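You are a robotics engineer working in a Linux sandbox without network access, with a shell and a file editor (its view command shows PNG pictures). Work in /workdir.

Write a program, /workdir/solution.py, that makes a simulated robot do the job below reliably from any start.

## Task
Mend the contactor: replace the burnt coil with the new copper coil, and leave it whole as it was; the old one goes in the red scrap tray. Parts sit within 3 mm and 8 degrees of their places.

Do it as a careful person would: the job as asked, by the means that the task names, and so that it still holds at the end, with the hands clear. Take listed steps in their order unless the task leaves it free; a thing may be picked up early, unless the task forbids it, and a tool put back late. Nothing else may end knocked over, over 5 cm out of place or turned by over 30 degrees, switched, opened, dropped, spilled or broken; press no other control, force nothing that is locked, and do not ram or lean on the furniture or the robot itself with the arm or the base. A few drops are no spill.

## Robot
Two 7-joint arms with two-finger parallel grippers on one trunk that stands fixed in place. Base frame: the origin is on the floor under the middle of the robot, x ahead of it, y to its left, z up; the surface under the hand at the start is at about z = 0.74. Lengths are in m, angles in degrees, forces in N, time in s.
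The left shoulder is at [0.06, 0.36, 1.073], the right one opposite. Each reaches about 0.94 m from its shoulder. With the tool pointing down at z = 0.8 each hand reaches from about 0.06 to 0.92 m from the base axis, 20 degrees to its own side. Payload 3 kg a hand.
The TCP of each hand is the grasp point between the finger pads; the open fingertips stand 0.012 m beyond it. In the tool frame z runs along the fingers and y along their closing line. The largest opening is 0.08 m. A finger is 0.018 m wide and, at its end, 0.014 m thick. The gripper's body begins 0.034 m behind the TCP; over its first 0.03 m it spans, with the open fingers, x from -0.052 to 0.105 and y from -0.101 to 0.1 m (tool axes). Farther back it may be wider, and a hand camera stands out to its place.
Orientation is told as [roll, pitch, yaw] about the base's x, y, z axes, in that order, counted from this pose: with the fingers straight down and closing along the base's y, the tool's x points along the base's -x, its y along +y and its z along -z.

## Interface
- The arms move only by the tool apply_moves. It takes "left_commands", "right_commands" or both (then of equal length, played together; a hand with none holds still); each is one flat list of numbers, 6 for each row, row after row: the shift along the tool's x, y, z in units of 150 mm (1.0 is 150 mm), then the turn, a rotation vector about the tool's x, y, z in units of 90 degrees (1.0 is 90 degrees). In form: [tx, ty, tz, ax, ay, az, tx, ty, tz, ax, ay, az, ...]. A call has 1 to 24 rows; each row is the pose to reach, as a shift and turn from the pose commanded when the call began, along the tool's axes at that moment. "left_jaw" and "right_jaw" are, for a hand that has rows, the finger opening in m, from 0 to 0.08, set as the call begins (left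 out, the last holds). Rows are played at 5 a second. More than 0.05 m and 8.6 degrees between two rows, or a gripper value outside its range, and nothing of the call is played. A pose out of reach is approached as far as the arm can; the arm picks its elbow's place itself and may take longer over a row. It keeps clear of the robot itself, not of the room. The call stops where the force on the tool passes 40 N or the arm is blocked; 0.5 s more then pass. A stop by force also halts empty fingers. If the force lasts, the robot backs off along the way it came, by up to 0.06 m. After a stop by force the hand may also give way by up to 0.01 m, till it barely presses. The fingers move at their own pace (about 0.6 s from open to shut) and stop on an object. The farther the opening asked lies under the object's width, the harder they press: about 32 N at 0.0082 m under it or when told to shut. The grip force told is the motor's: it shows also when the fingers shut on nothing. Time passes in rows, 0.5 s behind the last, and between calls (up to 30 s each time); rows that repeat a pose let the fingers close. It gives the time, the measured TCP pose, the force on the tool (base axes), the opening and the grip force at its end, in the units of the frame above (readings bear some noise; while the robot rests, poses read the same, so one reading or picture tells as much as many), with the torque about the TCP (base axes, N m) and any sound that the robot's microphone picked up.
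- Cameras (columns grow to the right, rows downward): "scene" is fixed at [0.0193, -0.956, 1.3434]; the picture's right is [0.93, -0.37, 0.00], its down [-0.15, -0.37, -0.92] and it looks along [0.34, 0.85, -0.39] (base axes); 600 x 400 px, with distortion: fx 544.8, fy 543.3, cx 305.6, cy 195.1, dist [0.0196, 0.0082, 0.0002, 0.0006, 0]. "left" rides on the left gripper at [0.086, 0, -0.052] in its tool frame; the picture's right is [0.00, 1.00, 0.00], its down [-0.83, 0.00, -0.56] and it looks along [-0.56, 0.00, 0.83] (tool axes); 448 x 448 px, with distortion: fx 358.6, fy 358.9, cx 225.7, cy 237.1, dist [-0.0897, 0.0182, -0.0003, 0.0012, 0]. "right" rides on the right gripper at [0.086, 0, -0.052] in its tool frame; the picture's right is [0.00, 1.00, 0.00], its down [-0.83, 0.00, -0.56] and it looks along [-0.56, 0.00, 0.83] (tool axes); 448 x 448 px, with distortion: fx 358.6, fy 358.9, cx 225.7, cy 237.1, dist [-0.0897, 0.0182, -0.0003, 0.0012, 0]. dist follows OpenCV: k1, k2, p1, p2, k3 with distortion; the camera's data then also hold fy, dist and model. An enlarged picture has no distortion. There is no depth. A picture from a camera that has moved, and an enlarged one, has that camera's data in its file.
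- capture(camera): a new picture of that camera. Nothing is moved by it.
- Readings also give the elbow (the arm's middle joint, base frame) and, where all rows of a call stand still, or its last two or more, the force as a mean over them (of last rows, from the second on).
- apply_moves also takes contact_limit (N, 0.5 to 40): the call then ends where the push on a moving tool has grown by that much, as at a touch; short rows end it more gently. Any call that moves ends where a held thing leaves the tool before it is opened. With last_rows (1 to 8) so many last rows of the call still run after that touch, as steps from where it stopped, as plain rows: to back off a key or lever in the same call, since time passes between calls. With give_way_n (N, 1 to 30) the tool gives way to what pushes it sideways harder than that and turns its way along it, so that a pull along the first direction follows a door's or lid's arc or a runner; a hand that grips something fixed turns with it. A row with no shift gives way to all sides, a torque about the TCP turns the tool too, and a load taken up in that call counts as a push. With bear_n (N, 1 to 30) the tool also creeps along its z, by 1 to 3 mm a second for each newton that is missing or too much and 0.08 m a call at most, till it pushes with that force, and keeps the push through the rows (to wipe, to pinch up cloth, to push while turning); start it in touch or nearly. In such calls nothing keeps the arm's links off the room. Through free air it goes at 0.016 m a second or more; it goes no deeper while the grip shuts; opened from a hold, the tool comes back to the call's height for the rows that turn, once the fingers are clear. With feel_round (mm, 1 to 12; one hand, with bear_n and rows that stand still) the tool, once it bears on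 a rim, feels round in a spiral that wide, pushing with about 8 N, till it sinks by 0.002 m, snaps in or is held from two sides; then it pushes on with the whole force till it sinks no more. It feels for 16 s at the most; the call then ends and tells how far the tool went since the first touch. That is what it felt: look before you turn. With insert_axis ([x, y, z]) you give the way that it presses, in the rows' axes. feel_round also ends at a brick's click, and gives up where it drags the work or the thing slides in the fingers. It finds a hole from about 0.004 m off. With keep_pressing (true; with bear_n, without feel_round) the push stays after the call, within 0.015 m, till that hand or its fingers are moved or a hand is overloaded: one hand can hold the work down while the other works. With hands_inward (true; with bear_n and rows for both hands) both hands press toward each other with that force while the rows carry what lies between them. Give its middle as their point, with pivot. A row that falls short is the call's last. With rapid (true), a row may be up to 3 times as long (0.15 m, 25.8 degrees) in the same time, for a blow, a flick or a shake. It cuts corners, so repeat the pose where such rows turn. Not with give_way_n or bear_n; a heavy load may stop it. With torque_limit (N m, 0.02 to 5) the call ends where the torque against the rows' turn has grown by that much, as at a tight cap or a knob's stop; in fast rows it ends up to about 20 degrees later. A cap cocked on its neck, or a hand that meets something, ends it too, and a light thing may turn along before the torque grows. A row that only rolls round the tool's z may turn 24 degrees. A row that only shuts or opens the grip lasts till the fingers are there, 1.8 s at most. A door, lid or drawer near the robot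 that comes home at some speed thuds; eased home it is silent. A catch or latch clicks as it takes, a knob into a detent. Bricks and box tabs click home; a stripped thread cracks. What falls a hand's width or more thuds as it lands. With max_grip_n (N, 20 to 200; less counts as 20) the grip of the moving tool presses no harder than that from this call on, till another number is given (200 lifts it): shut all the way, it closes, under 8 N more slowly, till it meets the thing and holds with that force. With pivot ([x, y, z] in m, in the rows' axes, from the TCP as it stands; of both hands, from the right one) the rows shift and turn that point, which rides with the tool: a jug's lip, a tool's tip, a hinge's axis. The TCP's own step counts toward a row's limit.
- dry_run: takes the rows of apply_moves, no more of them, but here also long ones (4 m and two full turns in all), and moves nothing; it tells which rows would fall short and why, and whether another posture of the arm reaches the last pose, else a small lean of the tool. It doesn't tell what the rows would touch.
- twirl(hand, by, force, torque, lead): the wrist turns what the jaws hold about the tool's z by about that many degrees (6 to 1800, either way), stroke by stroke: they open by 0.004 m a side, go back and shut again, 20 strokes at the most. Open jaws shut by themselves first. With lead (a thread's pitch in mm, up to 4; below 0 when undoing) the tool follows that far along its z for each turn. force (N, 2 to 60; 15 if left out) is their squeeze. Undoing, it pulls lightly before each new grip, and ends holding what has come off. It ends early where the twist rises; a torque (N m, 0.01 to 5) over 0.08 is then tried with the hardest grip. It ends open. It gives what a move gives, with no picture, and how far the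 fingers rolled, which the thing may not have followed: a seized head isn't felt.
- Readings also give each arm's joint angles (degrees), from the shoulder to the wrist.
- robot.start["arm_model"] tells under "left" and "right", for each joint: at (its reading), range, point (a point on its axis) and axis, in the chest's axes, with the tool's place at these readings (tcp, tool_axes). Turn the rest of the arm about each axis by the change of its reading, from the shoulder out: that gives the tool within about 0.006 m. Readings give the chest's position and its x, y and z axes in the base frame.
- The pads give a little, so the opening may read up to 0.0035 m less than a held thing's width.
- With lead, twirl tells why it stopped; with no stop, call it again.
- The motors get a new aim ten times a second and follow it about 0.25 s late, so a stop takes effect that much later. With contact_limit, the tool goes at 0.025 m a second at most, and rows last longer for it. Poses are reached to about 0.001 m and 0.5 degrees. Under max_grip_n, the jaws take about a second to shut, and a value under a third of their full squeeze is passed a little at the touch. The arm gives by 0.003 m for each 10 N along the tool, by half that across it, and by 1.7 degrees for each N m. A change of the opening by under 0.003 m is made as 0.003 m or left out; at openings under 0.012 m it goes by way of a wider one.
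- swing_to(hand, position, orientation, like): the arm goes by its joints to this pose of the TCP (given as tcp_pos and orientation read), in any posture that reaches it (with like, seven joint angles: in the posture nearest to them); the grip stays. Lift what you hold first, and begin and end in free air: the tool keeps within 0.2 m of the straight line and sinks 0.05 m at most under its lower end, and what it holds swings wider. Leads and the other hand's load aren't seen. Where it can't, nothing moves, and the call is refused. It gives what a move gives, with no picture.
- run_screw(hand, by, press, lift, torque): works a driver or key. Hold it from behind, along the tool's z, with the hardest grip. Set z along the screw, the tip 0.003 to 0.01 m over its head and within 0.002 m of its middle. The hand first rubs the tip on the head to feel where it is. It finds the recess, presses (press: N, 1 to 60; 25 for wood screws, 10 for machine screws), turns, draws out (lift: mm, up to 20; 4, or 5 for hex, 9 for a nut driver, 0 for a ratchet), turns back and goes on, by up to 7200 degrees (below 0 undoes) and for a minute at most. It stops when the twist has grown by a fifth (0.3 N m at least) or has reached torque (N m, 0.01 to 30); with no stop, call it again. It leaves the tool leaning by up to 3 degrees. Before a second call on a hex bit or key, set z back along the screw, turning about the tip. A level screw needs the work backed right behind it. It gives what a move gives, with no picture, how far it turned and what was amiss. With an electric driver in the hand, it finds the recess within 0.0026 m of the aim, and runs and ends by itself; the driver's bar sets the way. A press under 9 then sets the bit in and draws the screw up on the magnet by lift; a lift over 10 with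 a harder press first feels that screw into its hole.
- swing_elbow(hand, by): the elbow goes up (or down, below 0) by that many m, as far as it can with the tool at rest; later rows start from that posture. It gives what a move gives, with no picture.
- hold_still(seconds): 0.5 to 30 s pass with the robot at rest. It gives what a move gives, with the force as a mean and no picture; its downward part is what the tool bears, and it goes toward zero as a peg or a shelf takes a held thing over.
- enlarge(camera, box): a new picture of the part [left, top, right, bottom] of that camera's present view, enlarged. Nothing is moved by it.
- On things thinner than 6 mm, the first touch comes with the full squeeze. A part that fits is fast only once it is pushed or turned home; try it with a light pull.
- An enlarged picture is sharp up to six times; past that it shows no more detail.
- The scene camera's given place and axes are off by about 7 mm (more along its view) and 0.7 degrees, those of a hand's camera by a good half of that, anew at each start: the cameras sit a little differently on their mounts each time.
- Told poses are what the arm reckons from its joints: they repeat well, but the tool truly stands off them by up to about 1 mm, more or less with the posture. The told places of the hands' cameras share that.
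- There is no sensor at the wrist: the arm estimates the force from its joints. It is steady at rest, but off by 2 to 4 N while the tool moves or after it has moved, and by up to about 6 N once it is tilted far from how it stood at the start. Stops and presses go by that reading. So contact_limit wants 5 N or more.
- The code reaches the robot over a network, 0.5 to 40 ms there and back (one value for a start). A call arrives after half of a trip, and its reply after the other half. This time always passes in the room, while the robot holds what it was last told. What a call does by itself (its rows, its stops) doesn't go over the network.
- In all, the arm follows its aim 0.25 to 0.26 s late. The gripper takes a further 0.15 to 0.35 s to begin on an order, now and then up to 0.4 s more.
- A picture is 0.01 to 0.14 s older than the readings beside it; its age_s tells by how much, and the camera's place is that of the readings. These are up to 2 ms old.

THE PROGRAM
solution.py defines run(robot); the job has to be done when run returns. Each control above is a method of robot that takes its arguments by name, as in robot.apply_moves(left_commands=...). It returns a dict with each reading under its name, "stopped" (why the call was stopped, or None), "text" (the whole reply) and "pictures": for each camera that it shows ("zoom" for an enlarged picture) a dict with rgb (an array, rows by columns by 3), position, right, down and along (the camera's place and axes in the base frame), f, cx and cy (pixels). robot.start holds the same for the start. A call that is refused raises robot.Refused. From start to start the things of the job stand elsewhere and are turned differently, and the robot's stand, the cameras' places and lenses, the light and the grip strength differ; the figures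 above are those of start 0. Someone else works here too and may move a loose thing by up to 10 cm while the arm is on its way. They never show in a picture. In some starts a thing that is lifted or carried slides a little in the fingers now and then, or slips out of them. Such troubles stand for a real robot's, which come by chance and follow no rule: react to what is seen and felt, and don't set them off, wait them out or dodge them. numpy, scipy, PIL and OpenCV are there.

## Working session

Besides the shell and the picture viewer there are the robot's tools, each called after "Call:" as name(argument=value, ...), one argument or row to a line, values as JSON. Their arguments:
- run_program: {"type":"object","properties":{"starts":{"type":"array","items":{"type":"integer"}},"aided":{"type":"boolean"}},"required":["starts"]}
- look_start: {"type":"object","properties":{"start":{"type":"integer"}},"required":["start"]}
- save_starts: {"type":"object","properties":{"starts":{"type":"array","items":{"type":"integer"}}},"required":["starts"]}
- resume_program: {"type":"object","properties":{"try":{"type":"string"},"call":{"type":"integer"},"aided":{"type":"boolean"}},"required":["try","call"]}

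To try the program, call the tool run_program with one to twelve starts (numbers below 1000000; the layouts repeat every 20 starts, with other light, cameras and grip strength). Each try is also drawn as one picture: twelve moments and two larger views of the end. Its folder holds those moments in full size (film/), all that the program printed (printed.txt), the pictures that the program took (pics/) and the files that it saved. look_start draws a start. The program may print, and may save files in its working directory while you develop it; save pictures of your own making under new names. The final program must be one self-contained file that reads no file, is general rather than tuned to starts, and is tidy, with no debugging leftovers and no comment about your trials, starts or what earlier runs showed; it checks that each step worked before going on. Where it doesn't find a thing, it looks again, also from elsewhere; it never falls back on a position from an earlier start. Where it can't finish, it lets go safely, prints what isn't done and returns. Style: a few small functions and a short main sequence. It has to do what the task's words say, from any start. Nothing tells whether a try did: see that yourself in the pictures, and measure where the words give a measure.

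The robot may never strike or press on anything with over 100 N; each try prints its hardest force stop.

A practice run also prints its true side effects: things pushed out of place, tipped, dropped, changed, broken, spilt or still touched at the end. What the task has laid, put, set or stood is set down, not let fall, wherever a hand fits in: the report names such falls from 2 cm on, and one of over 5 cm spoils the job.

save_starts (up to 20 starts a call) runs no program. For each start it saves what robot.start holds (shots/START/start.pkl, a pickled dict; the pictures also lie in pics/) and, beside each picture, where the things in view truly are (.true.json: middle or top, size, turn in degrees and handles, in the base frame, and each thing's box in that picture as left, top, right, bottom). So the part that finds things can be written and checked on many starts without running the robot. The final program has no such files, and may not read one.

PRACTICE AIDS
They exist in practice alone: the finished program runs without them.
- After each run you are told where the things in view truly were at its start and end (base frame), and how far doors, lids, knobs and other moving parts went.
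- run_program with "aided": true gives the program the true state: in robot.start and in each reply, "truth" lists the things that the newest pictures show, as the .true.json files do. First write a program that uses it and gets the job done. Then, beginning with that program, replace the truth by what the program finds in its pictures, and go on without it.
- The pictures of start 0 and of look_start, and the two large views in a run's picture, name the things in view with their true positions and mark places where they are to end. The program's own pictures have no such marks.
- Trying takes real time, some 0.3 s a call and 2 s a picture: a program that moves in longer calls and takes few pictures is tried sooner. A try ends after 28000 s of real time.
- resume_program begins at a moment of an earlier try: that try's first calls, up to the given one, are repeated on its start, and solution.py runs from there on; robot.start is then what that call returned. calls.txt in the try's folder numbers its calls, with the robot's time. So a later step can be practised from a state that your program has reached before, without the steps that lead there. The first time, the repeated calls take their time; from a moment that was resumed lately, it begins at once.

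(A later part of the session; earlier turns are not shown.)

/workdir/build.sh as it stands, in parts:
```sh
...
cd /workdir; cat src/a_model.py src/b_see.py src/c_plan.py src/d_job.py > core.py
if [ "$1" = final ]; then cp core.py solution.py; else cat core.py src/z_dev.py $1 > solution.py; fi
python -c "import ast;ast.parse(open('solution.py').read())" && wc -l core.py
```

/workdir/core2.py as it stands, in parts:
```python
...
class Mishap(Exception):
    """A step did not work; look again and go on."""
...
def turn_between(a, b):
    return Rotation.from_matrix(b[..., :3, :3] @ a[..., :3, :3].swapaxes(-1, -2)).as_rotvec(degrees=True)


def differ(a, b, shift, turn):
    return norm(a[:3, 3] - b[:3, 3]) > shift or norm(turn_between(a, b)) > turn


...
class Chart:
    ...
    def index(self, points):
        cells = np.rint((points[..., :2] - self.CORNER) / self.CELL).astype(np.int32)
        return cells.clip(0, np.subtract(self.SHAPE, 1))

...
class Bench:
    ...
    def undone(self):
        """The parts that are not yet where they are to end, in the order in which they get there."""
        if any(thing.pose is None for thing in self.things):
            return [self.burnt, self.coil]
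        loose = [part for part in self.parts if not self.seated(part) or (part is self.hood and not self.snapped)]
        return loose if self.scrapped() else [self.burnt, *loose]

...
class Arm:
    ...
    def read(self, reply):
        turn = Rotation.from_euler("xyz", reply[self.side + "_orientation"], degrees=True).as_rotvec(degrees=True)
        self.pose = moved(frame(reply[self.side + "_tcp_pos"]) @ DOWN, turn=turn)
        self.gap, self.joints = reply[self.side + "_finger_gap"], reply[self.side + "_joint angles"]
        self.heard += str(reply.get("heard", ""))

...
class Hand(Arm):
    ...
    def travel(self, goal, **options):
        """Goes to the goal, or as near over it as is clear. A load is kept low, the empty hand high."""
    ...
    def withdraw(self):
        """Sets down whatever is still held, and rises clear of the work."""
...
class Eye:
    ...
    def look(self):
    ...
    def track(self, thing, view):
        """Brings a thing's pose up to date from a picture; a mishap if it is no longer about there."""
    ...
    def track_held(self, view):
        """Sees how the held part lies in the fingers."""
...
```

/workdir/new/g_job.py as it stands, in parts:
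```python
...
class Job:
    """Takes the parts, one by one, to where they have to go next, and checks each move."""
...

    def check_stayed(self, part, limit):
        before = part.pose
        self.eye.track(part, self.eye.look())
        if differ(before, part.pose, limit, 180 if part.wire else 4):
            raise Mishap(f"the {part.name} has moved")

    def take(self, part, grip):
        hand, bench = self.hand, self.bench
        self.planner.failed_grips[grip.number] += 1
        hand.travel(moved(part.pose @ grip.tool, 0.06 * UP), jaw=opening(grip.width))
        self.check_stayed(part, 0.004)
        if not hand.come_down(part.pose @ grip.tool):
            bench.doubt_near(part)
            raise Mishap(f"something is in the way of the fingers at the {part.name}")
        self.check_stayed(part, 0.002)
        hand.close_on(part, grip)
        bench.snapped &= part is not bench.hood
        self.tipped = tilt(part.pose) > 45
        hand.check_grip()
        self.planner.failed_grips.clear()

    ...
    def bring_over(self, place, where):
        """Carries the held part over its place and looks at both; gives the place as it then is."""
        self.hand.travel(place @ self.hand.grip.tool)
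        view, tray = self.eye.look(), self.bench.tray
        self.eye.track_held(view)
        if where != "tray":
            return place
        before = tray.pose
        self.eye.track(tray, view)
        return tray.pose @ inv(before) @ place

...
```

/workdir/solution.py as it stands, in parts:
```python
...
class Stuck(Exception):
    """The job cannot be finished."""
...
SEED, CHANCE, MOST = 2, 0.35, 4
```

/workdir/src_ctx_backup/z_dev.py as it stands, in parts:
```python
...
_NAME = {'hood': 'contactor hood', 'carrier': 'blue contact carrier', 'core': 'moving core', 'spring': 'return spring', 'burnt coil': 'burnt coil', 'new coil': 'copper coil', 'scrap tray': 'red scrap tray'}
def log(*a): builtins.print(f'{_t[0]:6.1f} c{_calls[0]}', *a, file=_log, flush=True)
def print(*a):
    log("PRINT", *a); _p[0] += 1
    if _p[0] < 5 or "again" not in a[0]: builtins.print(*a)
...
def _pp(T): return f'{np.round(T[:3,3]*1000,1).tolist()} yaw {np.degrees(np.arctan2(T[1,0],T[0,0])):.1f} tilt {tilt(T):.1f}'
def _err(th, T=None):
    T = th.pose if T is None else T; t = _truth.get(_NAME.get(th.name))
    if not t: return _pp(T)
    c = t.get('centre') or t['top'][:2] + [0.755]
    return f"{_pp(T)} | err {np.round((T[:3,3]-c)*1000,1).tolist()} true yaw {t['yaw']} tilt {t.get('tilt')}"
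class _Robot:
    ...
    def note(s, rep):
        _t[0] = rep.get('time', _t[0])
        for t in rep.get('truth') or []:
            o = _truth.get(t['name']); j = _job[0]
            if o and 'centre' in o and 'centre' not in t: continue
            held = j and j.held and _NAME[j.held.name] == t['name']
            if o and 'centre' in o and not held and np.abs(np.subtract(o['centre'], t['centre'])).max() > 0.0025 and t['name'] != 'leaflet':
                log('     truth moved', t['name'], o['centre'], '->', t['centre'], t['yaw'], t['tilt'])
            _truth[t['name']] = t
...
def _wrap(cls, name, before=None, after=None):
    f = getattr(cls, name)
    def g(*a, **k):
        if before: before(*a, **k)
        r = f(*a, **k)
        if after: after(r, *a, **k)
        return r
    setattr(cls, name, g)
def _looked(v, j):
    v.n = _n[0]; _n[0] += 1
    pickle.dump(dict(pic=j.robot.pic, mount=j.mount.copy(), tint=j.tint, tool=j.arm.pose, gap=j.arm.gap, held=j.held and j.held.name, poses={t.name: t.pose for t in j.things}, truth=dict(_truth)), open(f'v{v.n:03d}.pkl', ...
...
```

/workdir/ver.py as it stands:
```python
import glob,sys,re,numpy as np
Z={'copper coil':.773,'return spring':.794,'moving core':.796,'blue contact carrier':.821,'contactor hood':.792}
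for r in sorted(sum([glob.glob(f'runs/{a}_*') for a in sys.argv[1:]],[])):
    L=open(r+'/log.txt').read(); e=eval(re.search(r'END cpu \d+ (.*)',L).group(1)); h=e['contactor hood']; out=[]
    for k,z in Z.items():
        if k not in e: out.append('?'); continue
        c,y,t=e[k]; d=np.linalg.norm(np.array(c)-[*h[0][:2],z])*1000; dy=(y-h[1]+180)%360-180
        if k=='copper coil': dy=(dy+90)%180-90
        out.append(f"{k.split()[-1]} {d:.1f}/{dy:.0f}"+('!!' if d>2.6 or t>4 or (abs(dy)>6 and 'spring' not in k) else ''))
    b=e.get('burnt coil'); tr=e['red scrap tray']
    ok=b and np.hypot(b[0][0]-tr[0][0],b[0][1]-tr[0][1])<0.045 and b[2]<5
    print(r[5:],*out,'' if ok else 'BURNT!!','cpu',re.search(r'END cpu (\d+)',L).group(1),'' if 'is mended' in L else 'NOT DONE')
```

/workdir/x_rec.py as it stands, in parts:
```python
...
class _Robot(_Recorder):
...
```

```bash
        """The nearest thing whose place is in doubt; with a part in the hand, only the tray that it is to go in."""
        bench = self.bench
        doubted = bench.in_doubt()
        if bench.held:
            return bench.tray if bench.held is bench.burnt and bench.tray in doubted else None
        return min(doubted, key=lambda thing: norm((thing.pose - self.hand.pose)[:3, 3]), default=None)

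    def next_move(self):
        """The part to move next, and where to: the "tray", its "seat", or the "bench" for the time being."""
        bench = self.bench
        part = bench.held or bench.undone()[0]
        in_the_way = bench.to_clear_away(part)
        if in_the_way and not bench.held:
            return bench.topmost(in_the_way), "bench"
        if part is bench.burnt:
            return part, "tray"
        ready = bench.scrapped() and all(map(bench.seated, bench.parts[:bench.parts.index(part)]))
        return part, "seat" if ready and not in_the_way and self.misfits < 2 else "bench"

    def check_result(self):
        """Looks at the closed contactor and at the tray; tells whether all is as it should be."""
        bench = self.bench
        if not self.eye.sees_knob():
            bench.snapped, self.misfits = False, 2
            bench.doubt_near(bench.hood)
            raise Mishap("the carrier's knob does not show in the hood's window")
        view = self.eye.look_at(bench.burnt.pose[:3, 3], 0.25)
        self.eye.track(bench.tray, view)
        self.eye.track(bench.burnt, view)
        return bench.scrapped()

    def work(self):
        """Does the next thing that is to be done, till nothing is left."""
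        for _ in range(60):
            try:
                if thing := self.next_to_find():
                    self.eye.find(thing)
                elif self.bench.held or self.bench.undone():
                    self.carry(*self.next_move())
                elif self.check_result():
                    return
            except Mishap as mishap:
                print(f"Trying again: {mishap}.")
                if not self.bench.held:
                    self.hand.reopen()
        raise Stuck("it takes too many steps")


def park(arm):
    """Takes the spare arm up and out to its own side."""
    arm.go(arm.at_height(1.13), moved(DOWN, (0.35, -0.45, 1.13)), step=0.045)


def run(robot):
    job = Job(robot)
    try:
        park(Arm(robot, "right"))
        job.eye.get_bearings()
        job.work()
        print("The contactor is mended and the burnt coil is in the scrap tray.")
    except (Stuck, Mishap, robot.Refused) as reason:
        left = ", ".join(f"the {part.name}" for part in job.bench.undone()) or "none, but that is not checked"
        print(f"Not finished: {reason}. Parts not in their places: {left}.")
    finally:
        job.hand.withdraw()
E
cd .. && cat new/[a-g]_*.py > core2.py && wc -l core2.py && awk 'length>120{print FILENAME": "FNR": "length}' core2.py; python -m pyflakes core2.py 2>&1 | head
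cat > replay.py <<'E'
import pickle,sys,glob,numpy as np,time,multiprocessing as mp
class Off(BaseException): pass
class Tape:
    class Refused(Exception): pass
    def __init__(s,f): s.f=open(f,'rb'); s.start=pickle.load(s.f); s.n=0; s.worst=0
    def __getattr__(s,k):
        def call(**a):
            try: k0,a0,rep=pickle.load(s.f)
            except EOFError: raise Off(f'past the end at {s.n}')
            s.n+=1
            if k!=k0 or set(a)!=set(a0): raise Off(f'call {s.n}: {k} {sorted(a)} vs {k0} {sorted(a0)}')
            for q in a:
                if isinstance(a[q],str): continue
                if np.shape(a[q])!=np.shape(a0[q]): raise Off(f'call {s.n}: {q} shape {np.shape(a[q])} vs {np.shape(a0[q])}')
                d=np.abs(np.subtract(a[q],a0[q])).max(); s.worst=max(s.worst,d)
                if d>2e-3: raise Off(f'call {s.n}: {q} off by {d}')
            rep=dict(rep); rep.pop('truth',None); return rep
        return call
def one(f):
    g={'print':lambda *a:said.append(a[0])}; said=[]; exec(open(sys.argv[1]).read(),g); t=Tape(f); t0=time.process_time()
    try: g['run'](t); r='same' if not t.f.read(1) else 'ended early'
    except Off as e:
        while e.__context__ is not None and isinstance(e.__context__,Off): e=e.__context__
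        r='OFF '+str(e)+(' after '+repr(e.__context__) if e.__context__ else '')
    return f'{f[5:-9]} {r} calls {t.n} worst {t.worst:.1e} cpu {time.process_time()-t0:.0f} | {said[-1][:40] if said else ""}'
if __name__=='__main__':
    fs=sorted(sum([glob.glob(f'runs/{a}*/tape.pkl') for a in sys.argv[2:]],[]))
    with mp.Pool(2) as P:
        for r in P.imap(one,fs): print(r,flush=True)
E
OMP_NUM_THREADS=1 timeout 550 python replay.py core2.py 031
```

```text
1490 core2.py
python3.13: No module named pyflakes
031_start105 same calls 334 worst 0.0e+00 cpu 52 | The contactor is mended and the burnt co
031_start106 same calls 304 worst 0.0e+00 cpu 54 | The contactor is mended and the burnt co
031_start107 same calls 430 worst 0.0e+00 cpu 90 | The contactor is mended and the burnt co
031_start108 same calls 212 worst 0.0e+00 cpu 38 | The contactor is mended and the burnt co
031_start109 same calls 295 worst 0.0e+00 cpu 49 | The contactor is mended and the burnt co
031_start110 same calls 231 worst 0.0e+00 cpu 64 | The contactor is mended and the burnt co
031_start111 same calls 308 worst 0.0e+00 cpu 84 | The contactor is mended and the burnt co
031_start112 same calls 322 worst 0.0e+00 cpu 117 | The contactor is mended and the burnt co
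031_start113 same calls 225 worst 0.0e+00 cpu 36 | The contactor is mended and the burnt co
031_start114 same calls 274 worst 0.0e+00 cpu 73 | The contactor is mended and the burnt co
```

```bash
cd /workdir && cp core2.py core_refactor_only.py && python - <<'E'
def sub(f,a,b):
    s=open(f).read(); assert s.count(a)==1,(f,a,s.count(a)); open(f,'w').write(s.replace(a,b))
g='new/g_job.py'
sub(g,'''    def check_stayed(self, part, limit):
        before = part.pose
        self.eye.track(part, self.eye.look())
        if differ(before, part.pose, limit, 180 if part.wire else 4):
            raise Mishap(f"the {part.name} has moved")
''','''    def has_moved(self, part, limit):
        before = part.pose
        self.eye.track(part, self.eye.look())
        return differ(before, part.pose, limit, 180 if part.wire else 4)
''')
sub(g,'''        self.check_stayed(part, 0.004)
''','''        if self.has_moved(part, 0.004):
            raise Mishap(f"the {part.name} has moved")
''')
sub(g,'''        self.check_stayed(part, 0.002)
''','''        if self.has_moved(part, 0.002):
            part.sure = False
            raise Mishap(f"the {part.name} does not lie as it seemed to")
''')
sub(g,'''        """Carries the held part over its place and looks at both; gives the place as it then is."""
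        self.hand.travel(place @ self.hand.grip.tool)
        view, tray = self.eye.look(), self.bench.tray
        self.eye.track_held(view)
''','''        """Carries the held part over its place and looks at both; gives the place as it then is.

        A part that is held at a slant shows too few edges, so it is first set down by feel alone.
        """
        self.hand.travel(place @ self.hand.grip.tool)
        view, tray = self.eye.look(), self.bench.tray
        if self.hand.grip.plain or self.misfits:
            self.eye.track_held(view)
''')
sub(g,'''    except (Stuck, Mishap, robot.Refused) as reason:
        left = ", ".join(f"the {part.name}" for part in job.bench.undone()) or "none, but that is not checked"
        print(f"Not finished: {reason}. Parts not in their places: {left}.")
    finally:
        job.hand.withdraw()
''','''    except Exception as reason:
        left = ", ".join(f"the {part.name}" for part in job.bench.undone()) or "the last check"
        print(f"Not finished, because {reason}. Still to be seen to: {left}.")
    job.hand.withdraw()
''')
s=open('src/z_dev.py').read()
head=s[:s.index('def _looked')].replace('j and j.held and _NAME[j.held.name]','j and j.bench.held and _NAME[j.bench.held.name]')
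tail='''def _looked(v, e):
    v.n = _n[0]; _n[0] += 1; b = e.bench
    pickle.dump(dict(pic=e.robot.pic, mount=e.mount.copy(), tint=e.tint, tool=e.hand.pose, gap=e.hand.gap, held=b.held and b.held.name, poses={t.name: t.pose for t in b.things}, truth=dict(_truth)), open(f'v{v.n:03d}.pkl', 'wb'))
_wrap(Job, '__init__', after=lambda r, j, rb: _job.__setitem__(0, j))
_wrap(Eye, 'look', after=_looked)
_wrap(Eye, 'get_bearings', after=lambda r, e: log('mount', np.round(e.mount[:3, 3] * 1000, 1), np.round(turn_between(np.eye(4), e.mount), 2), 'hood', _err(e.bench.hood)))
_wrap(Planner, 'plan', after=lambda r, j, p, w, *a, **k: None if a else log('PLAN', p.name, w, '->', r[2], 'cost', r[0].cost, _pp(r[1]), 'cpu', round(time.process_time() - _t0)) if r else log('PRINT NO PLAN', p.name, w))
_wrap(Eye, 'find', before=lambda j, t, *a: log('FIND', t.name), after=lambda r, j, t, *a: log('  found', t.name, _err(t)))
_wrap(Eye, 'inspect', after=lambda m, j, t, p: log('  inspect v%d' % (_n[0] - 1), np.round(p, 3), int(m.coloured), round(m.support), round(m.share, 2), _err(t, m.pose)))
_wrap(Hand, 'lower', after=lambda r, h, p, *a: log('  lower short', round(r * 1000, 1), 'xy', np.round((h.bench.held.pose - p)[:2, 3] * 1000, 1), _err(h.bench.held)))
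_wrap(Hand, 'drag', before=lambda j, p, tool, gap, shift: log('PRINT DRAG', p.name, _err(p), 'tool', _pp(tool), 'gap', round(gap, 3), np.round(shift, 3)))
_follow = follow
def follow(thing, view, *a):
    m = _follow(thing, view, *a)
    log('  follow v%d' % view.n, thing.name, 'HELD' if thing is _job[0].bench.held else '', int(m.coloured), round(m.support), round(m.share, 2), 'd', np.round((m.pose - thing.pose)[:3, 3] * 1000, 1), _err(thing, m.pose)); return m
_work = Job.work
def _w(self):
    try: _work(self)
    except Stuck: raise
    except Exception: log('PRINT Error', traceback.format_exc()); raise
Job.work = _w
_run = run
def run(robot):
    try: _run(_Robot(robot))
    except Exception: log(traceback.format_exc()); raise
    finally: log('END cpu', round(time.process_time() - _t0), {k: (t.get('centre'), t['yaw'], t.get('tilt')) for k, t in _truth.items() if k in _NAME.values()})
'''
open('new/z_dev.py','w').write(head+tail)
s=open('x_rec.py').read().replace('j.held','j.bench.held').replace('j.arm.','j.hand.'); open('new/x_rec.py','w').write(s)
E
cat > build2.sh <<'E'
#!/bin/bash
# build2.sh final | build2.sh SEED CHANCE MOST
cd /workdir; cat new/[a-g]_*.py > core2.py
if [ "$1" = final ]; then cp core2.py solution.py; else (cat core2.py new/z_dev.py new/x_rec.py; echo "SEED, CHANCE, MOST = $1, $2, $3") > solution.py; fi
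python -c "import ast;ast.parse(open('solution.py').read())" && wc -l core2.py
E
chmod +x build2.sh; ./build2.sh 3 0.35 4; grep -l "has moved" runs/0{17,18,19,25,26,30}_*/log.txt
```

```text
1495 core2.py
runs/019_start15/log.txt
```

Call:
run_program(
  starts=[115,116,117,118,119,120,121,122,123,124],
  aided=true,
)

```text
start 115: the program ran to its end; ended at 421 s after 220 calls; force stops 0; side effects: contactor hood on the floor; picture: runs/032_start115/film.png
truly, at the start (base frame, m): copper coil middle [0.367, 0.185, 0.754], turned -152.0 degrees; blue contact carrier middle [0.44, 0.08, 0.821], turned -90.0 degrees; contactor hood middle [0.44, 0.08, 0.792], turned -90.0 degrees; red scrap tray top [0.453, -0.081, 0.744], turned -124.0 degrees; red scrap tray middle [0.453, -0.081, 0.755], turned -124.0 degrees; leaflet middle [0.662, 0.098, 0.873], turned -89.0 degrees
truly, at the end (base frame, m): copper coil middle [0.441, 0.08, 0.773], turned -90.0 degrees; return spring middle [0.44, 0.079, 0.794], turned -91.0 degrees; moving core middle [0.44, 0.079, 0.796], turned -90.0 degrees; blue contact carrier middle [0.44, 0.079, 0.821], turned -91.0 degrees; contactor hood middle [0.449, 0.768, 0.038], turned 6.0 degrees; burnt coil middle [0.442, -0.083, 0.762], turned 179.0 degrees; red scrap tray top [0.454, -0.08, 0.744], turned -124.0 degrees; red scrap tray middle [0.454, -0.08, 0.755], turned -124.0 degrees
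Trying again: the carrier is not in the fingers.
Trying again: the burnt coil is not in the fingers.
Trying again: the hood is not in the fingers.
Not finished, because the hood is nowhere to be seen. Still to be seen to: the hood.

start 116: the program ran to its end; ended at 430 s after 247 calls; force stops 0; side effects: none; picture: runs/032_start116/film.png
truly, at the start (base frame, m): copper coil middle [0.591, 0.061, 0.754], turned -28.0 degrees; contactor hood middle [0.49, 0.18, 0.792], turned -90.0 degrees; red scrap tray top [0.397, 0.013, 0.744], turned 171.0 degrees; leaflet middle [0.807, 0.176, 0.873], turned -106.0 degrees; red scrap tray middle [0.397, 0.013, 0.755], turned 171.0 degrees
truly, at the end (base frame, m): contactor hood middle [0.49, 0.18, 0.792], turned -90.0 degrees; burnt coil middle [0.396, 0.014, 0.758], turned -90.0 degrees; red scrap tray top [0.397, 0.013, 0.744], turned 171.0 degrees; red scrap tray middle [0.397, 0.013, 0.755], turned 171.0 degrees
Trying again: the carrier is not in the fingers.
Trying again: the spring is not in the fingers.
The contactor is mended and the burnt coil is in the scrap tray.

start 117: the program ran to its end; ended at 563 s after 305 calls; force stops 0; side effects: none; picture: runs/032_start117/film.png
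truly, at the start (base frame, m): copper coil middle [0.497, 0.019, 0.754], turned 108.0 degrees; blue contact carrier middle [0.44, 0.13, 0.821], turned -90.0 degrees; contactor hood middle [0.44, 0.13, 0.792], turned -90.0 degrees; red scrap tray top [0.376, -0.085, 0.744], turned -112.0 degrees; red scrap tray middle [0.376, -0.085, 0.755], turned -112.0 degrees; leaflet middle [0.741, 0.131, 0.873], turned -73.0 degrees
truly, at the end (base frame, m): blue contact carrier middle [0.44, 0.131, 0.821], turned -90.0 degrees; contactor hood middle [0.44, 0.13, 0.792], turned 90.0 degrees; burnt coil middle [0.378, -0.086, 0.758], turned -89.0 degrees; red scrap tray top [0.376, -0.085, 0.744], turned -112.0 degrees; red scrap tray middle [0.376, -0.085, 0.755], turned -112.0 degrees; leaflet middle [0.741, 0.131, 0.873], turned -73.0 degrees
Trying again: the hood is not in the fingers.
Trying again: the carrier is not in the fingers.
Trying again: the core is not in the fingers.
Trying again: the spring is not in the fingers.
The contactor is mended and the burnt coil is in the scrap tray.

start 118: the program ran to its end; ended at 588 s after 331 calls; force stops 0; side effects: none; picture: runs/032_start118/film.png
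truly, at the start (base frame, m): copper coil middle [0.554, 0.146, 0.754], turned 37.0 degrees; blue contact carrier middle [0.44, 0.13, 0.821], turned -90.0 degrees; contactor hood middle [0.44, 0.13, 0.792], turned -90.0 degrees; leaflet middle [0.719, 0.187, 0.873], turned -88.0 degrees; red scrap tray middle [0.506, -0.011, 0.755], turned 16.0 degrees
truly, at the end (base frame, m): copper coil middle [0.44, 0.13, 0.773], turned 90.0 degrees; blue contact carrier middle [0.44, 0.131, 0.821], turned -90.0 degrees; contactor hood middle [0.44, 0.13, 0.792], turned -90.0 degrees; burnt coil middle [0.508, -0.016, 0.762], turned 62.0 degrees; red scrap tray top [0.508, -0.018, 0.744], turned 17.0 degrees; red scrap tray middle [0.508, -0.018, 0.755], turned 17.0 degrees; leaflet middle [0.719, 0.187, 0.873], turned -88.0 degrees
Trying again: the hood is not in the fingers.
Trying again: the carrier is not in the fingers.
Trying again: the spring is not in the fingers.
Trying again: the burnt coil is not in the fingers.
The contactor is mended and the burnt coil is in the scrap tray.

start 119: the program ran to its end; ended at 621 s after 336 calls; force stops 0; side effects: none; picture: runs/032_start119/film.png
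truly, at the start (base frame, m): copper coil middle [0.534, 0.239, 0.754], turned 86.0 degrees; blue contact carrier middle [0.54, 0.13, 0.821], turned -90.0 degrees; contactor hood middle [0.54, 0.13, 0.792], turned -90.0 degrees; red scrap tray top [0.47, -0.16, 0.744], turned -129.0 degrees; red scrap tray middle [0.47, -0.16, 0.755], turned -129.0 degrees; leaflet middle [0.761, 0.184, 0.873], turned -96.0 degrees
truly, at the end (base frame, m): copper coil middle [0.54, 0.13, 0.773], turned 90.0 degrees; blue contact carrier middle [0.541, 0.13, 0.821], turned -90.0 degrees; contactor hood middle [0.54, 0.13, 0.792], turned -90.0 degrees; burnt coil middle [0.471, -0.16, 0.758], turned -90.0 degrees; red scrap tray top [0.47, -0.16, 0.744], turned -129.0 degrees; red scrap tray middle [0.47, -0.16, 0.755], turned -129.0 degrees; leaflet middle [0.762, 0.184, 0.873], turned -96.0 degrees
Trying again: the new coil is not in the fingers.
Trying again: the core is not in the fingers.
Trying again: the core is not in the fingers.
Trying again: the carrier is not in the fingers.
The contactor is mended and the burnt coil is in the scrap tray.

start 120: the program ran to its end; ended at 328 s after 192 calls; force stops 0; side effects: none; picture: runs/032_start120/film.png
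truly, at the start (base frame, m): copper coil middle [0.396, 0.015, 0.754], turned 74.0 degrees; blue contact carrier middle [0.44, 0.13, 0.821], turned -90.0 degrees; contactor hood middle [0.44, 0.13, 0.792], turned -90.0 degrees; red scrap tray top [0.371, -0.121, 0.744], turned -83.0 degrees; red scrap tray middle [0.371, -0.121, 0.755], turned -83.0 degrees; leaflet middle [0.682, 0.102, 0.873], turned -75.0 degrees
truly, at the end (base frame, m): blue contact carrier middle [0.44, 0.131, 0.821], turned -90.0 degrees; contactor hood middle [0.44, 0.13, 0.792], turned -90.0 degrees; burnt coil middle [0.372, -0.121, 0.758], turned -90.0 degrees; red scrap tray top [0.371, -0.121, 0.744], turned -83.0 degrees; red scrap tray middle [0.371, -0.121, 0.755], turned -83.0 degrees; leaflet middle [0.682, 0.102, 0.873], turned -75.0 degrees
Trying again: the carrier is not in the fingers.
Trying again: the core is not in the fingers.
The contactor is mended and the burnt coil is in the scrap tray.

start 121: the program ran to its end; ended at 579 s after 318 calls; force stops 0; side effects: none; picture: runs/032_start121/film.png
truly, at the start (base frame, m): copper coil middle [0.419, 0.128, 0.754], turned -17.0 degrees; blue contact carrier middle [0.49, 0.08, 0.821], turned -90.0 degrees; contactor hood middle [0.49, 0.08, 0.792], turned -90.0 degrees; red scrap tray top [0.461, -0.132, 0.744], turned -71.0 degrees; red scrap tray middle [0.461, -0.132, 0.755], turned -71.0 degrees; leaflet middle [0.758, 0.085, 0.873], turned -71.0 degrees
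truly, at the end (base frame, m): copper coil middle [0.49, 0.08, 0.773], turned 90.0 degrees; blue contact carrier middle [0.49, 0.08, 0.821], turned -90.0 degrees; contactor hood middle [0.49, 0.08, 0.792], turned 90.0 degrees; burnt coil middle [0.462, -0.132, 0.758], turned -90.0 degrees; red scrap tray top [0.461, -0.132, 0.744], turned -71.0 degrees; red scrap tray middle [0.461, -0.132, 0.755], turned -71.0 degrees; leaflet middle [0.758, 0.085, 0.873], turned -71.0 degrees
Trying again: the hood is not in the fingers.
Trying again: the spring is not in the fingers.
Trying again: the carrier is not in the fingers.
Trying again: the hood is not in the fingers.
The contactor is mended and the burnt coil is in the scrap tray.

start 122: the program ran to its end; ended at 497 s after 296 calls; force stops 0; side effects: none; picture: runs/032_start122/film.png
truly, at the start (base frame, m): copper coil middle [0.521, 0.175, 0.754], turned -84.0 degrees; blue contact carrier middle [0.49, 0.08, 0.821], turned -90.0 degrees; contactor hood middle [0.49, 0.08, 0.792], turned -90.0 degrees; red scrap tray top [0.551, -0.21, 0.744], turned -78.0 degrees; red scrap tray middle [0.551, -0.21, 0.755], turned -78.0 degrees; leaflet middle [0.792, -0.001, 0.873], turned -76.0 degrees
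truly, at the end (base frame, m): copper coil middle [0.49, 0.08, 0.773], turned 90.0 degrees; blue contact carrier middle [0.49, 0.081, 0.821], turned -90.0 degrees; contactor hood middle [0.49, 0.08, 0.792], turned -90.0 degrees; burnt coil middle [0.547, -0.207, 0.758], turned -89.0 degrees; red scrap tray top [0.551, -0.21, 0.744], turned -78.0 degrees; red scrap tray middle [0.551, -0.21, 0.755], turned -78.0 degrees; leaflet middle [0.792, -0.001, 0.873], turned -76.0 degrees
Trying again: the hood is not in the fingers.
Trying again: the carrier is not in the fingers.
Trying again: the burnt coil is not in the fingers.
Trying again: the new coil is not in the fingers.
The contactor is mended and the burnt coil is in the scrap tray.

start 123: the program ran to its end; ended at 393 s after 241 calls; force stops 0; side effects: none; picture: runs/032_start123/film.png
truly, at the start (base frame, m): copper coil middle [0.58, 0.188, 0.754], turned -12.0 degrees; blue contact carrier middle [0.49, 0.13, 0.821], turned -90.0 degrees; contactor hood middle [0.49, 0.13, 0.792], turned -90.0 degrees; red scrap tray top [0.457, -0.115, 0.744], turned -64.0 degrees; red scrap tray middle [0.457, -0.115, 0.755], turned -64.0 degrees; leaflet middle [0.732, 0.205, 0.873], turned -85.0 degrees
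truly, at the end (base frame, m): copper coil middle [0.49, 0.13, 0.773], turned -90.0 degrees; blue contact carrier middle [0.49, 0.131, 0.821], turned -90.0 degrees; contactor hood middle [0.49, 0.13, 0.792], turned -90.0 degrees; burnt coil middle [0.457, -0.114, 0.758], turned -90.0 degrees; red scrap tray top [0.457, -0.115, 0.744], turned -64.0 degrees; red scrap tray middle [0.457, -0.115, 0.755], turned -64.0 degrees; leaflet middle [0.732, 0.205, 0.873], turned -85.0 degrees
Trying again: the carrier is not in the fingers.
Trying again: the new coil is not in the fingers.
The contactor is mended and the burnt coil is in the scrap tray.

start 124: the program ran to its end; ended at 442 s after 251 calls; force stops 0; side effects: none; picture: runs/032_start124/film.png
truly, at the start (base frame, m): copper coil middle [0.392, 0.095, 0.754], turned -67.0 degrees; contactor hood middle [0.49, 0.13, 0.792], turned -90.0 degrees; red scrap tray top [0.486, -0.134, 0.744], turned -106.0 degrees; red scrap tray middle [0.486, -0.134, 0.755], turned -106.0 degrees; leaflet middle [0.758, 0.049, 0.873], turned -88.0 degrees
truly, at the end (base frame, m): contactor hood middle [0.49, 0.13, 0.792], turned -90.0 degrees; burnt coil middle [0.486, -0.135, 0.758], turned -90.0 degrees; red scrap tray top [0.486, -0.135, 0.744], turned -106.0 degrees; red scrap tray middle [0.486, -0.135, 0.755], turned -106.0 degrees; leaflet middle [0.758, 0.049, 0.873], turned -88.0 degrees
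Trying again: the hood is not in the fingers.
Trying again: the spring is not in the fingers.
Trying again: the burnt coil is not in the fingers.
Trying again: the new coil is not where it was.
The contactor is mended and the burnt coil is in the scrap tray.
```

```bash
cd /workdir && python ver.py 032; for d in runs/032_*; do echo "== $d"; grep -E "PRINT" $d/log.txt | grep -v "is mended\|not in the fingers\|DROP" | cut -c1-120; done; grep -E "PLAN|DROP|PRINT" runs/032_start115/log.txt | cut -c1-150
```

```text
032_start115 coil 688.0/84!! spring 689.1/-97!! core 689.1/-96!! carrier 689.1/-97!! hood 754.0/0!! BURNT!! cpu 80 NOT DONE
032_start116 coil 0.0/0 spring 1.0/-16 core 1.0/0 carrier 1.0/0 hood 0.0/0  cpu 50 
032_start117 coil 0.0/0 spring 0.0/-70!! core 1.0/-180!! carrier 1.0/-180!! hood 0.0/0  cpu 90 
032_start118 coil 0.0/0 spring 0.0/37 core 1.0/0 carrier 1.0/0 hood 0.0/0 BURNT!! cpu 100 
032_start119 coil 0.0/0 spring 1.0/-31 core 1.0/-180!! carrier 1.0/0 hood 0.0/0  cpu 122 
032_start120 coil 1.0/0 spring 0.0/0 core 1.0/0 carrier 1.0/0 hood 0.0/0  cpu 35 
032_start121 coil 0.0/0 spring 0.0/175 core 1.4/-180!! carrier 0.0/-180!! hood 0.0/0  cpu 87 
032_start122 coil 0.0/0 spring 0.0/1 core 1.0/0 carrier 1.0/0 hood 0.0/0  cpu 58 
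032_start123 coil 0.0/0 spring 0.0/2 core 0.0/0 carrier 1.0/0 hood 0.0/0  cpu 40 
032_start124 coil 0.0/0 spring 0.0/-18 core 1.0/0 carrier 1.4/0 hood 0.0/0  cpu 66 
== runs/032_start115
 412.4 c219 PRINT Not finished, because the hood is nowhere to be seen. Still to be seen to: the hood.
== runs/032_start116
== runs/032_start117
== runs/032_start118
== runs/032_start119
== runs/032_start120
== runs/032_start121
 398.0 c224 PRINT NO PLAN hood seat
 398.0 c224 PRINT DRAG hood [538.7, 212.0, 766.9] yaw 20.1 tilt 90.1 | err [-0.3, 0.0, -0.1] true yaw 20.0 tilt 90 tool 
 415.4 c230 PRINT Trying again: the hood had to be drawn into the open first.
== runs/032_start122
== runs/032_start123
== runs/032_start124
 289.3 c158 PRINT Trying again: the new coil is not where it was.
  52.8 c24 PLAN hood bench -> bench cost 0.0 [471.1, 289.6, 780.0] yaw 90.0 tilt 0.0 cpu 13
  81.8 c39 PLAN carrier bench -> bench cost 0.0 [321.1, 4.6, 754.0] yaw 90.0 tilt 0.0 cpu 16
  96.6 c47 PRINT DROP carrier [0.3321, 0.0119, 0.7805]
  97.7 c48 PRINT Trying again: the carrier is not in the fingers.
 111.7 c56 PLAN core bench -> bench cost 0.0 [336.1, -190.4, 757.0] yaw 90.0 tilt 0.0 cpu 20
 140.6 c72 PLAN spring bench -> bench cost 0.0 [306.1, -85.4, 747.0] yaw 90.0 tilt 0.0 cpu 22
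 165.6 c88 PLAN burnt coil tray -> tray cost 0.0 [454.5, -80.4, 758.2] yaw 90.0 tilt 0.0 cpu 23
 180.0 c97 PRINT DROP burnt coil [0.448, -0.008, 0.8135]
 181.1 c98 PRINT Trying again: the burnt coil is not in the fingers.
 215.5 c112 PLAN new coil seat -> bench cost 5.0 [396.1, 184.6, 754.0] yaw 28.7 tilt 0.0 cpu 41
 241.1 c128 PLAN new coil seat -> seat cost 0.0 [441.1, 79.6, 773.0] yaw 90.0 tilt 0.1 cpu 41
 269.7 c144 PLAN spring seat -> seat cost 0.0 [441.1, 79.6, 794.0] yaw 90.0 tilt 0.1 cpu 42
 293.5 c160 PLAN core seat -> seat cost 0.0 [441.3, 79.4, 796.0] yaw 90.0 tilt 0.1 cpu 43
 319.2 c175 PLAN carrier seat -> seat cost 0.0 [441.3, 79.8, 821.0] yaw 90.0 tilt 0.1 cpu 44
 341.7 c190 PLAN hood seat -> seat cost 0.0 [441.1, 79.6, 792.0] yaw 90.0 tilt 0.1 cpu 45
 355.2 c198 PRINT DROP hood [0.4469, 0.1215, 0.9315]
 356.4 c199 PRINT Trying again: the hood is not in the fingers.
 412.4 c219 PRINT Not finished, because the hood is nowhere to be seen. Still to be seen to: the hood.
```

View /workdir/runs/032_start115/film.png

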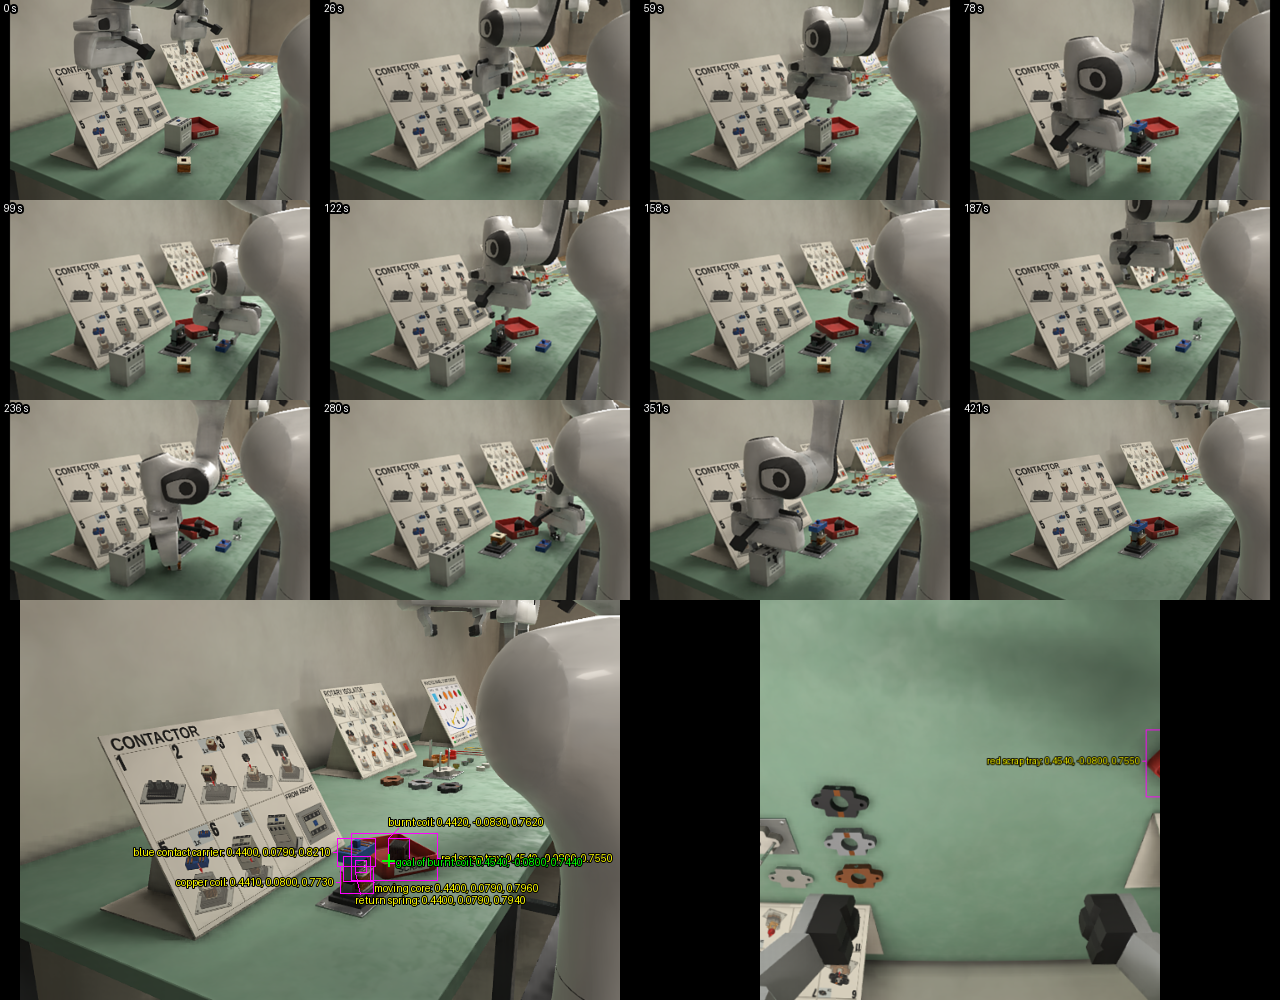

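```bash
cd /workdir && python - <<'E'
def sub(f,a,b):
    s=open(f).read(); assert s.count(a)==1,(f,a,s.count(a)); open(f,'w').write(s.replace(a,b))
g='new/g_job.py'
sub(g,'''        left = ", ".join(f"the {part.name}" for part in job.bench.undone()) or "the last check"
        print(f"Not finished, because {reason}. Still to be seen to: {left}.")
''','''        print(f"Not finished: {reason}. Left to do: {job.left_to_do()}.")
''')
sub(g,'''        raise Stuck("it takes too many steps")
''','''        raise Stuck("it takes too many steps")

    def left_to_do(self):
        steps = [f"{'scrap' if part is self.bench.burnt else 'fit'} the {part.name}" for part in self.bench.undone()]
        return ", ".join(steps + ["check the result"])
''')
E
./build2.sh final; awk 'length>120{print FNR": "length}' solution.py; grep -n -i -E "open\(|pickle|truth|trial|start [0-9]|debug|TODO|import " solution.py; python - <<'E'
import ast,collections
t=ast.parse(open('/workdir/solution.py').read())
names=collections.Counter(n.id for n in ast.walk(t) if isinstance(n,ast.Name) and isinstance(n.ctx,ast.Load))+collections.Counter(n.attr for n in ast.walk(t) if isinstance(n,ast.Attribute) and isinstance(n.ctx,ast.Load))
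defs=[n for n in ast.walk(t) if isinstance(n,(ast.FunctionDef,ast.ClassDef))]
print('unused',[n.name for n in defs if not names[n.name] and not n.name.startswith('__')],[n.id for n in ast.walk(t) if isinstance(n,ast.Name) and isinstance(n.ctx,ast.Store) and not names[n.id] and n.id!='_'],[n.attr for n in ast.walk(t) if isinstance(n,ast.Attribute) and isinstance(n.ctx,ast.Store) and not names[n.attr]])
print('longest',sorted([(n.end_lineno-n.lineno+1,n.name) for n in defs if isinstance(n,ast.FunctionDef)])[-6:])
E
OMP_NUM_THREADS=1 timeout 500 python replay.py solution.py 032_start115 032_start121 032_start116
```

```text
1498 core2.py
10:import collections
11:import functools
12:import itertools
14:import cv2
15:import numpy as np
16:from numpy.linalg import inv, norm
17:from scipy import ndimage
18:from scipy.optimize import least_squares
19:from scipy.spatial.transform import Rotation
944:    def reopen(self):
1476:                    self.hand.reopen()
unused ['run'] [] []
longest [(17, 'take'), (18, 'carry'), (18, 'grips'), (18, 'solve_mount'), (19, 'put'), (20, 'heights')]
032_start115 same calls 217 worst 0.0e+00 cpu 72 | Not finished: the hood is nowhere to be 
032_start116 same calls 245 worst 0.0e+00 cpu 44 | The contactor is mended and the burnt co
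032_start121 same calls 314 worst 0.0e+00 cpu 71 | The contactor is mended and the burnt co
```

Call:
run_program(
  starts=[200,201,202,203,204,205,206,207,208,209],
  aided=false,
)

```text
start 200: the program ran to its end; ended at 305 s after 188 calls; force stops 0; side effects: none; picture: runs/033_start200/film.png
truly, at the start (base frame, m): copper coil middle [0.396, 0.015, 0.754], turned 74.0 degrees; blue contact carrier middle [0.44, 0.13, 0.821], turned -90.0 degrees; contactor hood middle [0.44, 0.13, 0.792], turned -90.0 degrees; red scrap tray top [0.371, -0.121, 0.744], turned -83.0 degrees; red scrap tray middle [0.371, -0.121, 0.755], turned -83.0 degrees; leaflet middle [0.682, 0.102, 0.873], turned -75.0 degrees
truly, at the end (base frame, m): blue contact carrier middle [0.44, 0.13, 0.821], turned -90.0 degrees; contactor hood middle [0.44, 0.13, 0.792], turned -90.0 degrees; burnt coil middle [0.372, -0.121, 0.758], turned -90.0 degrees; red scrap tray top [0.371, -0.121, 0.744], turned -83.0 degrees; red scrap tray middle [0.371, -0.121, 0.755], turned -83.0 degrees; leaflet middle [0.682, 0.102, 0.873], turned -75.0 degrees
The contactor is mended and the burnt coil is in the scrap tray.

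start 201: the program ran to its end; ended at 359 s after 216 calls; force stops 0; side effects: none; picture: runs/033_start201/film.png
truly, at the start (base frame, m): copper coil middle [0.419, 0.128, 0.754], turned -17.0 degrees; blue contact carrier middle [0.49, 0.08, 0.821], turned -90.0 degrees; contactor hood middle [0.49, 0.08, 0.792], turned -90.0 degrees; red scrap tray top [0.461, -0.132, 0.744], turned -71.0 degrees; red scrap tray middle [0.461, -0.132, 0.755], turned -71.0 degrees; leaflet middle [0.758, 0.085, 0.873], turned -71.0 degrees
truly, at the end (base frame, m): blue contact carrier middle [0.49, 0.08, 0.821], turned -90.0 degrees; contactor hood middle [0.49, 0.08, 0.792], turned -90.0 degrees; burnt coil middle [0.463, -0.131, 0.758], turned -90.0 degrees; red scrap tray top [0.461, -0.132, 0.744], turned -71.0 degrees; red scrap tray middle [0.461, -0.132, 0.755], turned -71.0 degrees; leaflet middle [0.758, 0.085, 0.873], turned -71.0 degrees
Trying again: the spring is not in the fingers.
The contactor is mended and the burnt coil is in the scrap tray.

start 202: the program ran to its end; ended at 312 s after 192 calls; force stops 0; side effects: none; picture: runs/033_start202/film.png
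truly, at the start (base frame, m): copper coil middle [0.521, 0.175, 0.754], turned -84.0 degrees; blue contact carrier middle [0.49, 0.08, 0.821], turned -90.0 degrees; contactor hood middle [0.49, 0.08, 0.792], turned -90.0 degrees; red scrap tray top [0.551, -0.21, 0.744], turned -78.0 degrees; leaflet middle [0.792, -0.001, 0.873], turned -76.0 degrees; red scrap tray middle [0.551, -0.21, 0.755], turned -78.0 degrees
truly, at the end (base frame, m): copper coil middle [0.49, 0.079, 0.773], turned -90.0 degrees; blue contact carrier middle [0.491, 0.08, 0.821], turned -90.0 degrees; contactor hood middle [0.49, 0.08, 0.792], turned -90.0 degrees; burnt coil middle [0.551, -0.21, 0.758], turned -90.0 degrees; red scrap tray top [0.551, -0.21, 0.744], turned -78.0 degrees; red scrap tray middle [0.551, -0.21, 0.755], turned -78.0 degrees; leaflet middle [0.792, -0.001, 0.873], turned -76.0 degrees
The contactor is mended and the burnt coil is in the scrap tray.

start 203: the program ran to its end; ended at 309 s after 188 calls; force stops 0; side effects: none; picture: runs/033_start203/film.png
truly, at the start (base frame, m): copper coil middle [0.58, 0.188, 0.754], turned -12.0 degrees; blue contact carrier middle [0.49, 0.13, 0.821], turned -90.0 degrees; contactor hood middle [0.49, 0.13, 0.792], turned -90.0 degrees; red scrap tray top [0.457, -0.115, 0.744], turned -64.0 degrees; red scrap tray middle [0.457, -0.115, 0.755], turned -64.0 degrees; leaflet middle [0.732, 0.205, 0.873], turned -85.0 degrees
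truly, at the end (base frame, m): copper coil middle [0.491, 0.131, 0.773], turned -90.0 degrees; blue contact carrier middle [0.491, 0.131, 0.821], turned -90.0 degrees; contactor hood middle [0.49, 0.13, 0.792], turned -90.0 degrees; burnt coil middle [0.457, -0.114, 0.758], turned -90.0 degrees; red scrap tray top [0.457, -0.115, 0.744], turned -64.0 degrees; red scrap tray middle [0.457, -0.115, 0.755], turned -64.0 degrees; leaflet middle [0.732, 0.205, 0.873], turned -85.0 degrees
The contactor is mended and the burnt coil is in the scrap tray.

start 204: the program ran to its end; ended at 307 s after 188 calls; force stops 0; side effects: none; picture: runs/033_start204/film.png
truly, at the start (base frame, m): copper coil middle [0.392, 0.095, 0.754], turned -67.0 degrees; blue contact carrier middle [0.49, 0.13, 0.821], turned -90.0 degrees; contactor hood middle [0.49, 0.13, 0.792], turned -90.0 degrees; red scrap tray top [0.486, -0.135, 0.744], turned -106.0 degrees; leaflet middle [0.758, 0.049, 0.873], turned -88.0 degrees; red scrap tray middle [0.486, -0.135, 0.755], turned -106.0 degrees
truly, at the end (base frame, m): blue contact carrier middle [0.49, 0.132, 0.821], turned -90.0 degrees; contactor hood middle [0.49, 0.13, 0.792], turned -90.0 degrees; burnt coil middle [0.487, -0.134, 0.758], turned -90.0 degrees; red scrap tray top [0.486, -0.135, 0.744], turned -106.0 degrees; red scrap tray middle [0.486, -0.135, 0.755], turned -106.0 degrees; leaflet middle [0.758, 0.049, 0.873], turned -88.0 degrees
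The contactor is mended and the burnt coil is in the scrap tray.

start 205: the program ran to its end; ended at 383 s after 228 calls; force stops 0; side effects: none; picture: runs/033_start205/film.png
truly, at the start (base frame, m): copper coil middle [0.481, 0.052, 0.754], turned -30.0 degrees; blue contact carrier middle [0.573, 0.12, 0.821], turned -45.0 degrees; contactor hood middle [0.573, 0.12, 0.792], turned -45.0 degrees; red scrap tray top [0.656, -0.113, 0.744], turned -32.0 degrees; red scrap tray middle [0.656, -0.113, 0.755], turned -32.0 degrees; leaflet middle [0.856, 0.273, 0.873], turned -27.0 degrees
truly, at the end (base frame, m): copper coil middle [0.573, 0.121, 0.773], turned 135.0 degrees; blue contact carrier middle [0.573, 0.121, 0.821], turned -45.0 degrees; contactor hood middle [0.573, 0.12, 0.792], turned -45.0 degrees; burnt coil middle [0.657, -0.112, 0.758], turned -45.0 degrees; red scrap tray top [0.656, -0.113, 0.744], turned -32.0 degrees; red scrap tray middle [0.656, -0.113, 0.755], turned -32.0 degrees; leaflet middle [0.856, 0.273, 0.873], turned -27.0 degrees
Trying again: the carrier is not where it was.
Trying again: the carrier stops 13 mm over its place.
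The contactor is mended and the burnt coil is in the scrap tray.

start 206: the program ran to its end; ended at 307 s after 190 calls; force stops 0; side effects: none; picture: runs/033_start206/film.png
truly, at the start (base frame, m): copper coil middle [0.548, -0.139, 0.754], turned -49.0 degrees; blue contact carrier middle [0.49, 0.03, 0.821], turned -90.0 degrees; contactor hood middle [0.49, 0.03, 0.792], turned -90.0 degrees; red scrap tray middle [0.423, -0.151, 0.755], turned -87.0 degrees; leaflet middle [0.785, -0.038, 0.873], turned -93.0 degrees
truly, at the end (base frame, m): blue contact carrier middle [0.491, 0.031, 0.821], turned -90.0 degrees; contactor hood middle [0.49, 0.03, 0.792], turned -90.0 degrees; burnt coil middle [0.423, -0.151, 0.758], turned -90.0 degrees; red scrap tray top [0.423, -0.151, 0.744], turned -87.0 degrees; red scrap tray middle [0.423, -0.151, 0.755], turned -87.0 degrees; leaflet middle [0.785, -0.038, 0.873], turned -93.0 degrees
The contactor is mended and the burnt coil is in the scrap tray.

start 207: the program ran to its end; ended at 340 s after 213 calls; force stops 0; side effects: none; picture: runs/033_start207/film.png
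truly, at the start (base frame, m): copper coil middle [0.601, 0.072, 0.754], turned 96.0 degrees; blue contact carrier middle [0.49, 0.08, 0.821], turned -90.0 degrees; contactor hood middle [0.49, 0.08, 0.792], turned -90.0 degrees; red scrap tray top [0.395, -0.087, 0.744], turned -87.0 degrees; leaflet middle [0.79, -0.049, 0.873], turned -105.0 degrees; red scrap tray middle [0.395, -0.087, 0.755], turned -87.0 degrees
truly, at the end (base frame, m): copper coil middle [0.491, 0.08, 0.773], turned 90.0 degrees; blue contact carrier middle [0.491, 0.081, 0.821], turned -90.0 degrees; contactor hood middle [0.49, 0.08, 0.792], turned -90.0 degrees; burnt coil middle [0.396, -0.086, 0.758], turned -90.0 degrees; red scrap tray top [0.395, -0.087, 0.744], turned -87.0 degrees; red scrap tray middle [0.395, -0.087, 0.755], turned -87.0 degrees; leaflet middle [0.79, -0.049, 0.873], turned -105.0 degrees
Trying again: the spring is not where it was.
The contactor is mended and the burnt coil is in the scrap tray.

start 208: the program ran to its end; ended at 304 s after 188 calls; force stops 0; side effects: none; picture: runs/033_start208/film.png
truly, at the start (base frame, m): copper coil middle [0.631, 0.038, 0.754], turned -80.0 degrees; blue contact carrier middle [0.54, 0.08, 0.821], turned -90.0 degrees; contactor hood middle [0.54, 0.08, 0.792], turned -90.0 degrees; red scrap tray top [0.458, -0.071, 0.744], turned -135.0 degrees; red scrap tray middle [0.458, -0.071, 0.755], turned -135.0 degrees; leaflet middle [0.84, 0.06, 0.873], turned -106.0 degrees
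truly, at the end (base frame, m): blue contact carrier middle [0.541, 0.082, 0.821], turned -90.0 degrees; contactor hood middle [0.54, 0.08, 0.792], turned -90.0 degrees; burnt coil middle [0.458, -0.07, 0.758], turned -90.0 degrees; red scrap tray top [0.458, -0.071, 0.744], turned -135.0 degrees; red scrap tray middle [0.458, -0.071, 0.755], turned -135.0 degrees; leaflet middle [0.84, 0.06, 0.873], turned -106.0 degrees
The contactor is mended and the burnt coil is in the scrap tray.

start 209: the program ran to its end; ended at 334 s after 200 calls; force stops 0; side effects: none; picture: runs/033_start209/film.png
truly, at the start (base frame, m): copper coil middle [0.462, 0.043, 0.754], turned -71.0 degrees; blue contact carrier middle [0.573, 0.12, 0.821], turned -45.0 degrees; contactor hood middle [0.573, 0.12, 0.792], turned -45.0 degrees; red scrap tray top [0.747, -0.053, 0.744], turned -54.0 degrees; red scrap tray middle [0.747, -0.053, 0.755], turned -54.0 degrees; leaflet middle [0.763, 0.372, 0.873], turned -61.0 degrees
truly, at the end (base frame, m): copper coil middle [0.573, 0.12, 0.773], turned -45.0 degrees; blue contact carrier middle [0.572, 0.121, 0.821], turned -45.0 degrees; contactor hood middle [0.573, 0.12, 0.792], turned -45.0 degrees; burnt coil middle [0.742, -0.044, 0.758], turned -45.0 degrees; red scrap tray top [0.747, -0.053, 0.744], turned -54.0 degrees; red scrap tray middle [0.747, -0.053, 0.755], turned -54.0 degrees; leaflet middle [0.763, 0.372, 0.873], turned -61.0 degrees
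The contactor is mended and the burnt coil is in the scrap tray.
```

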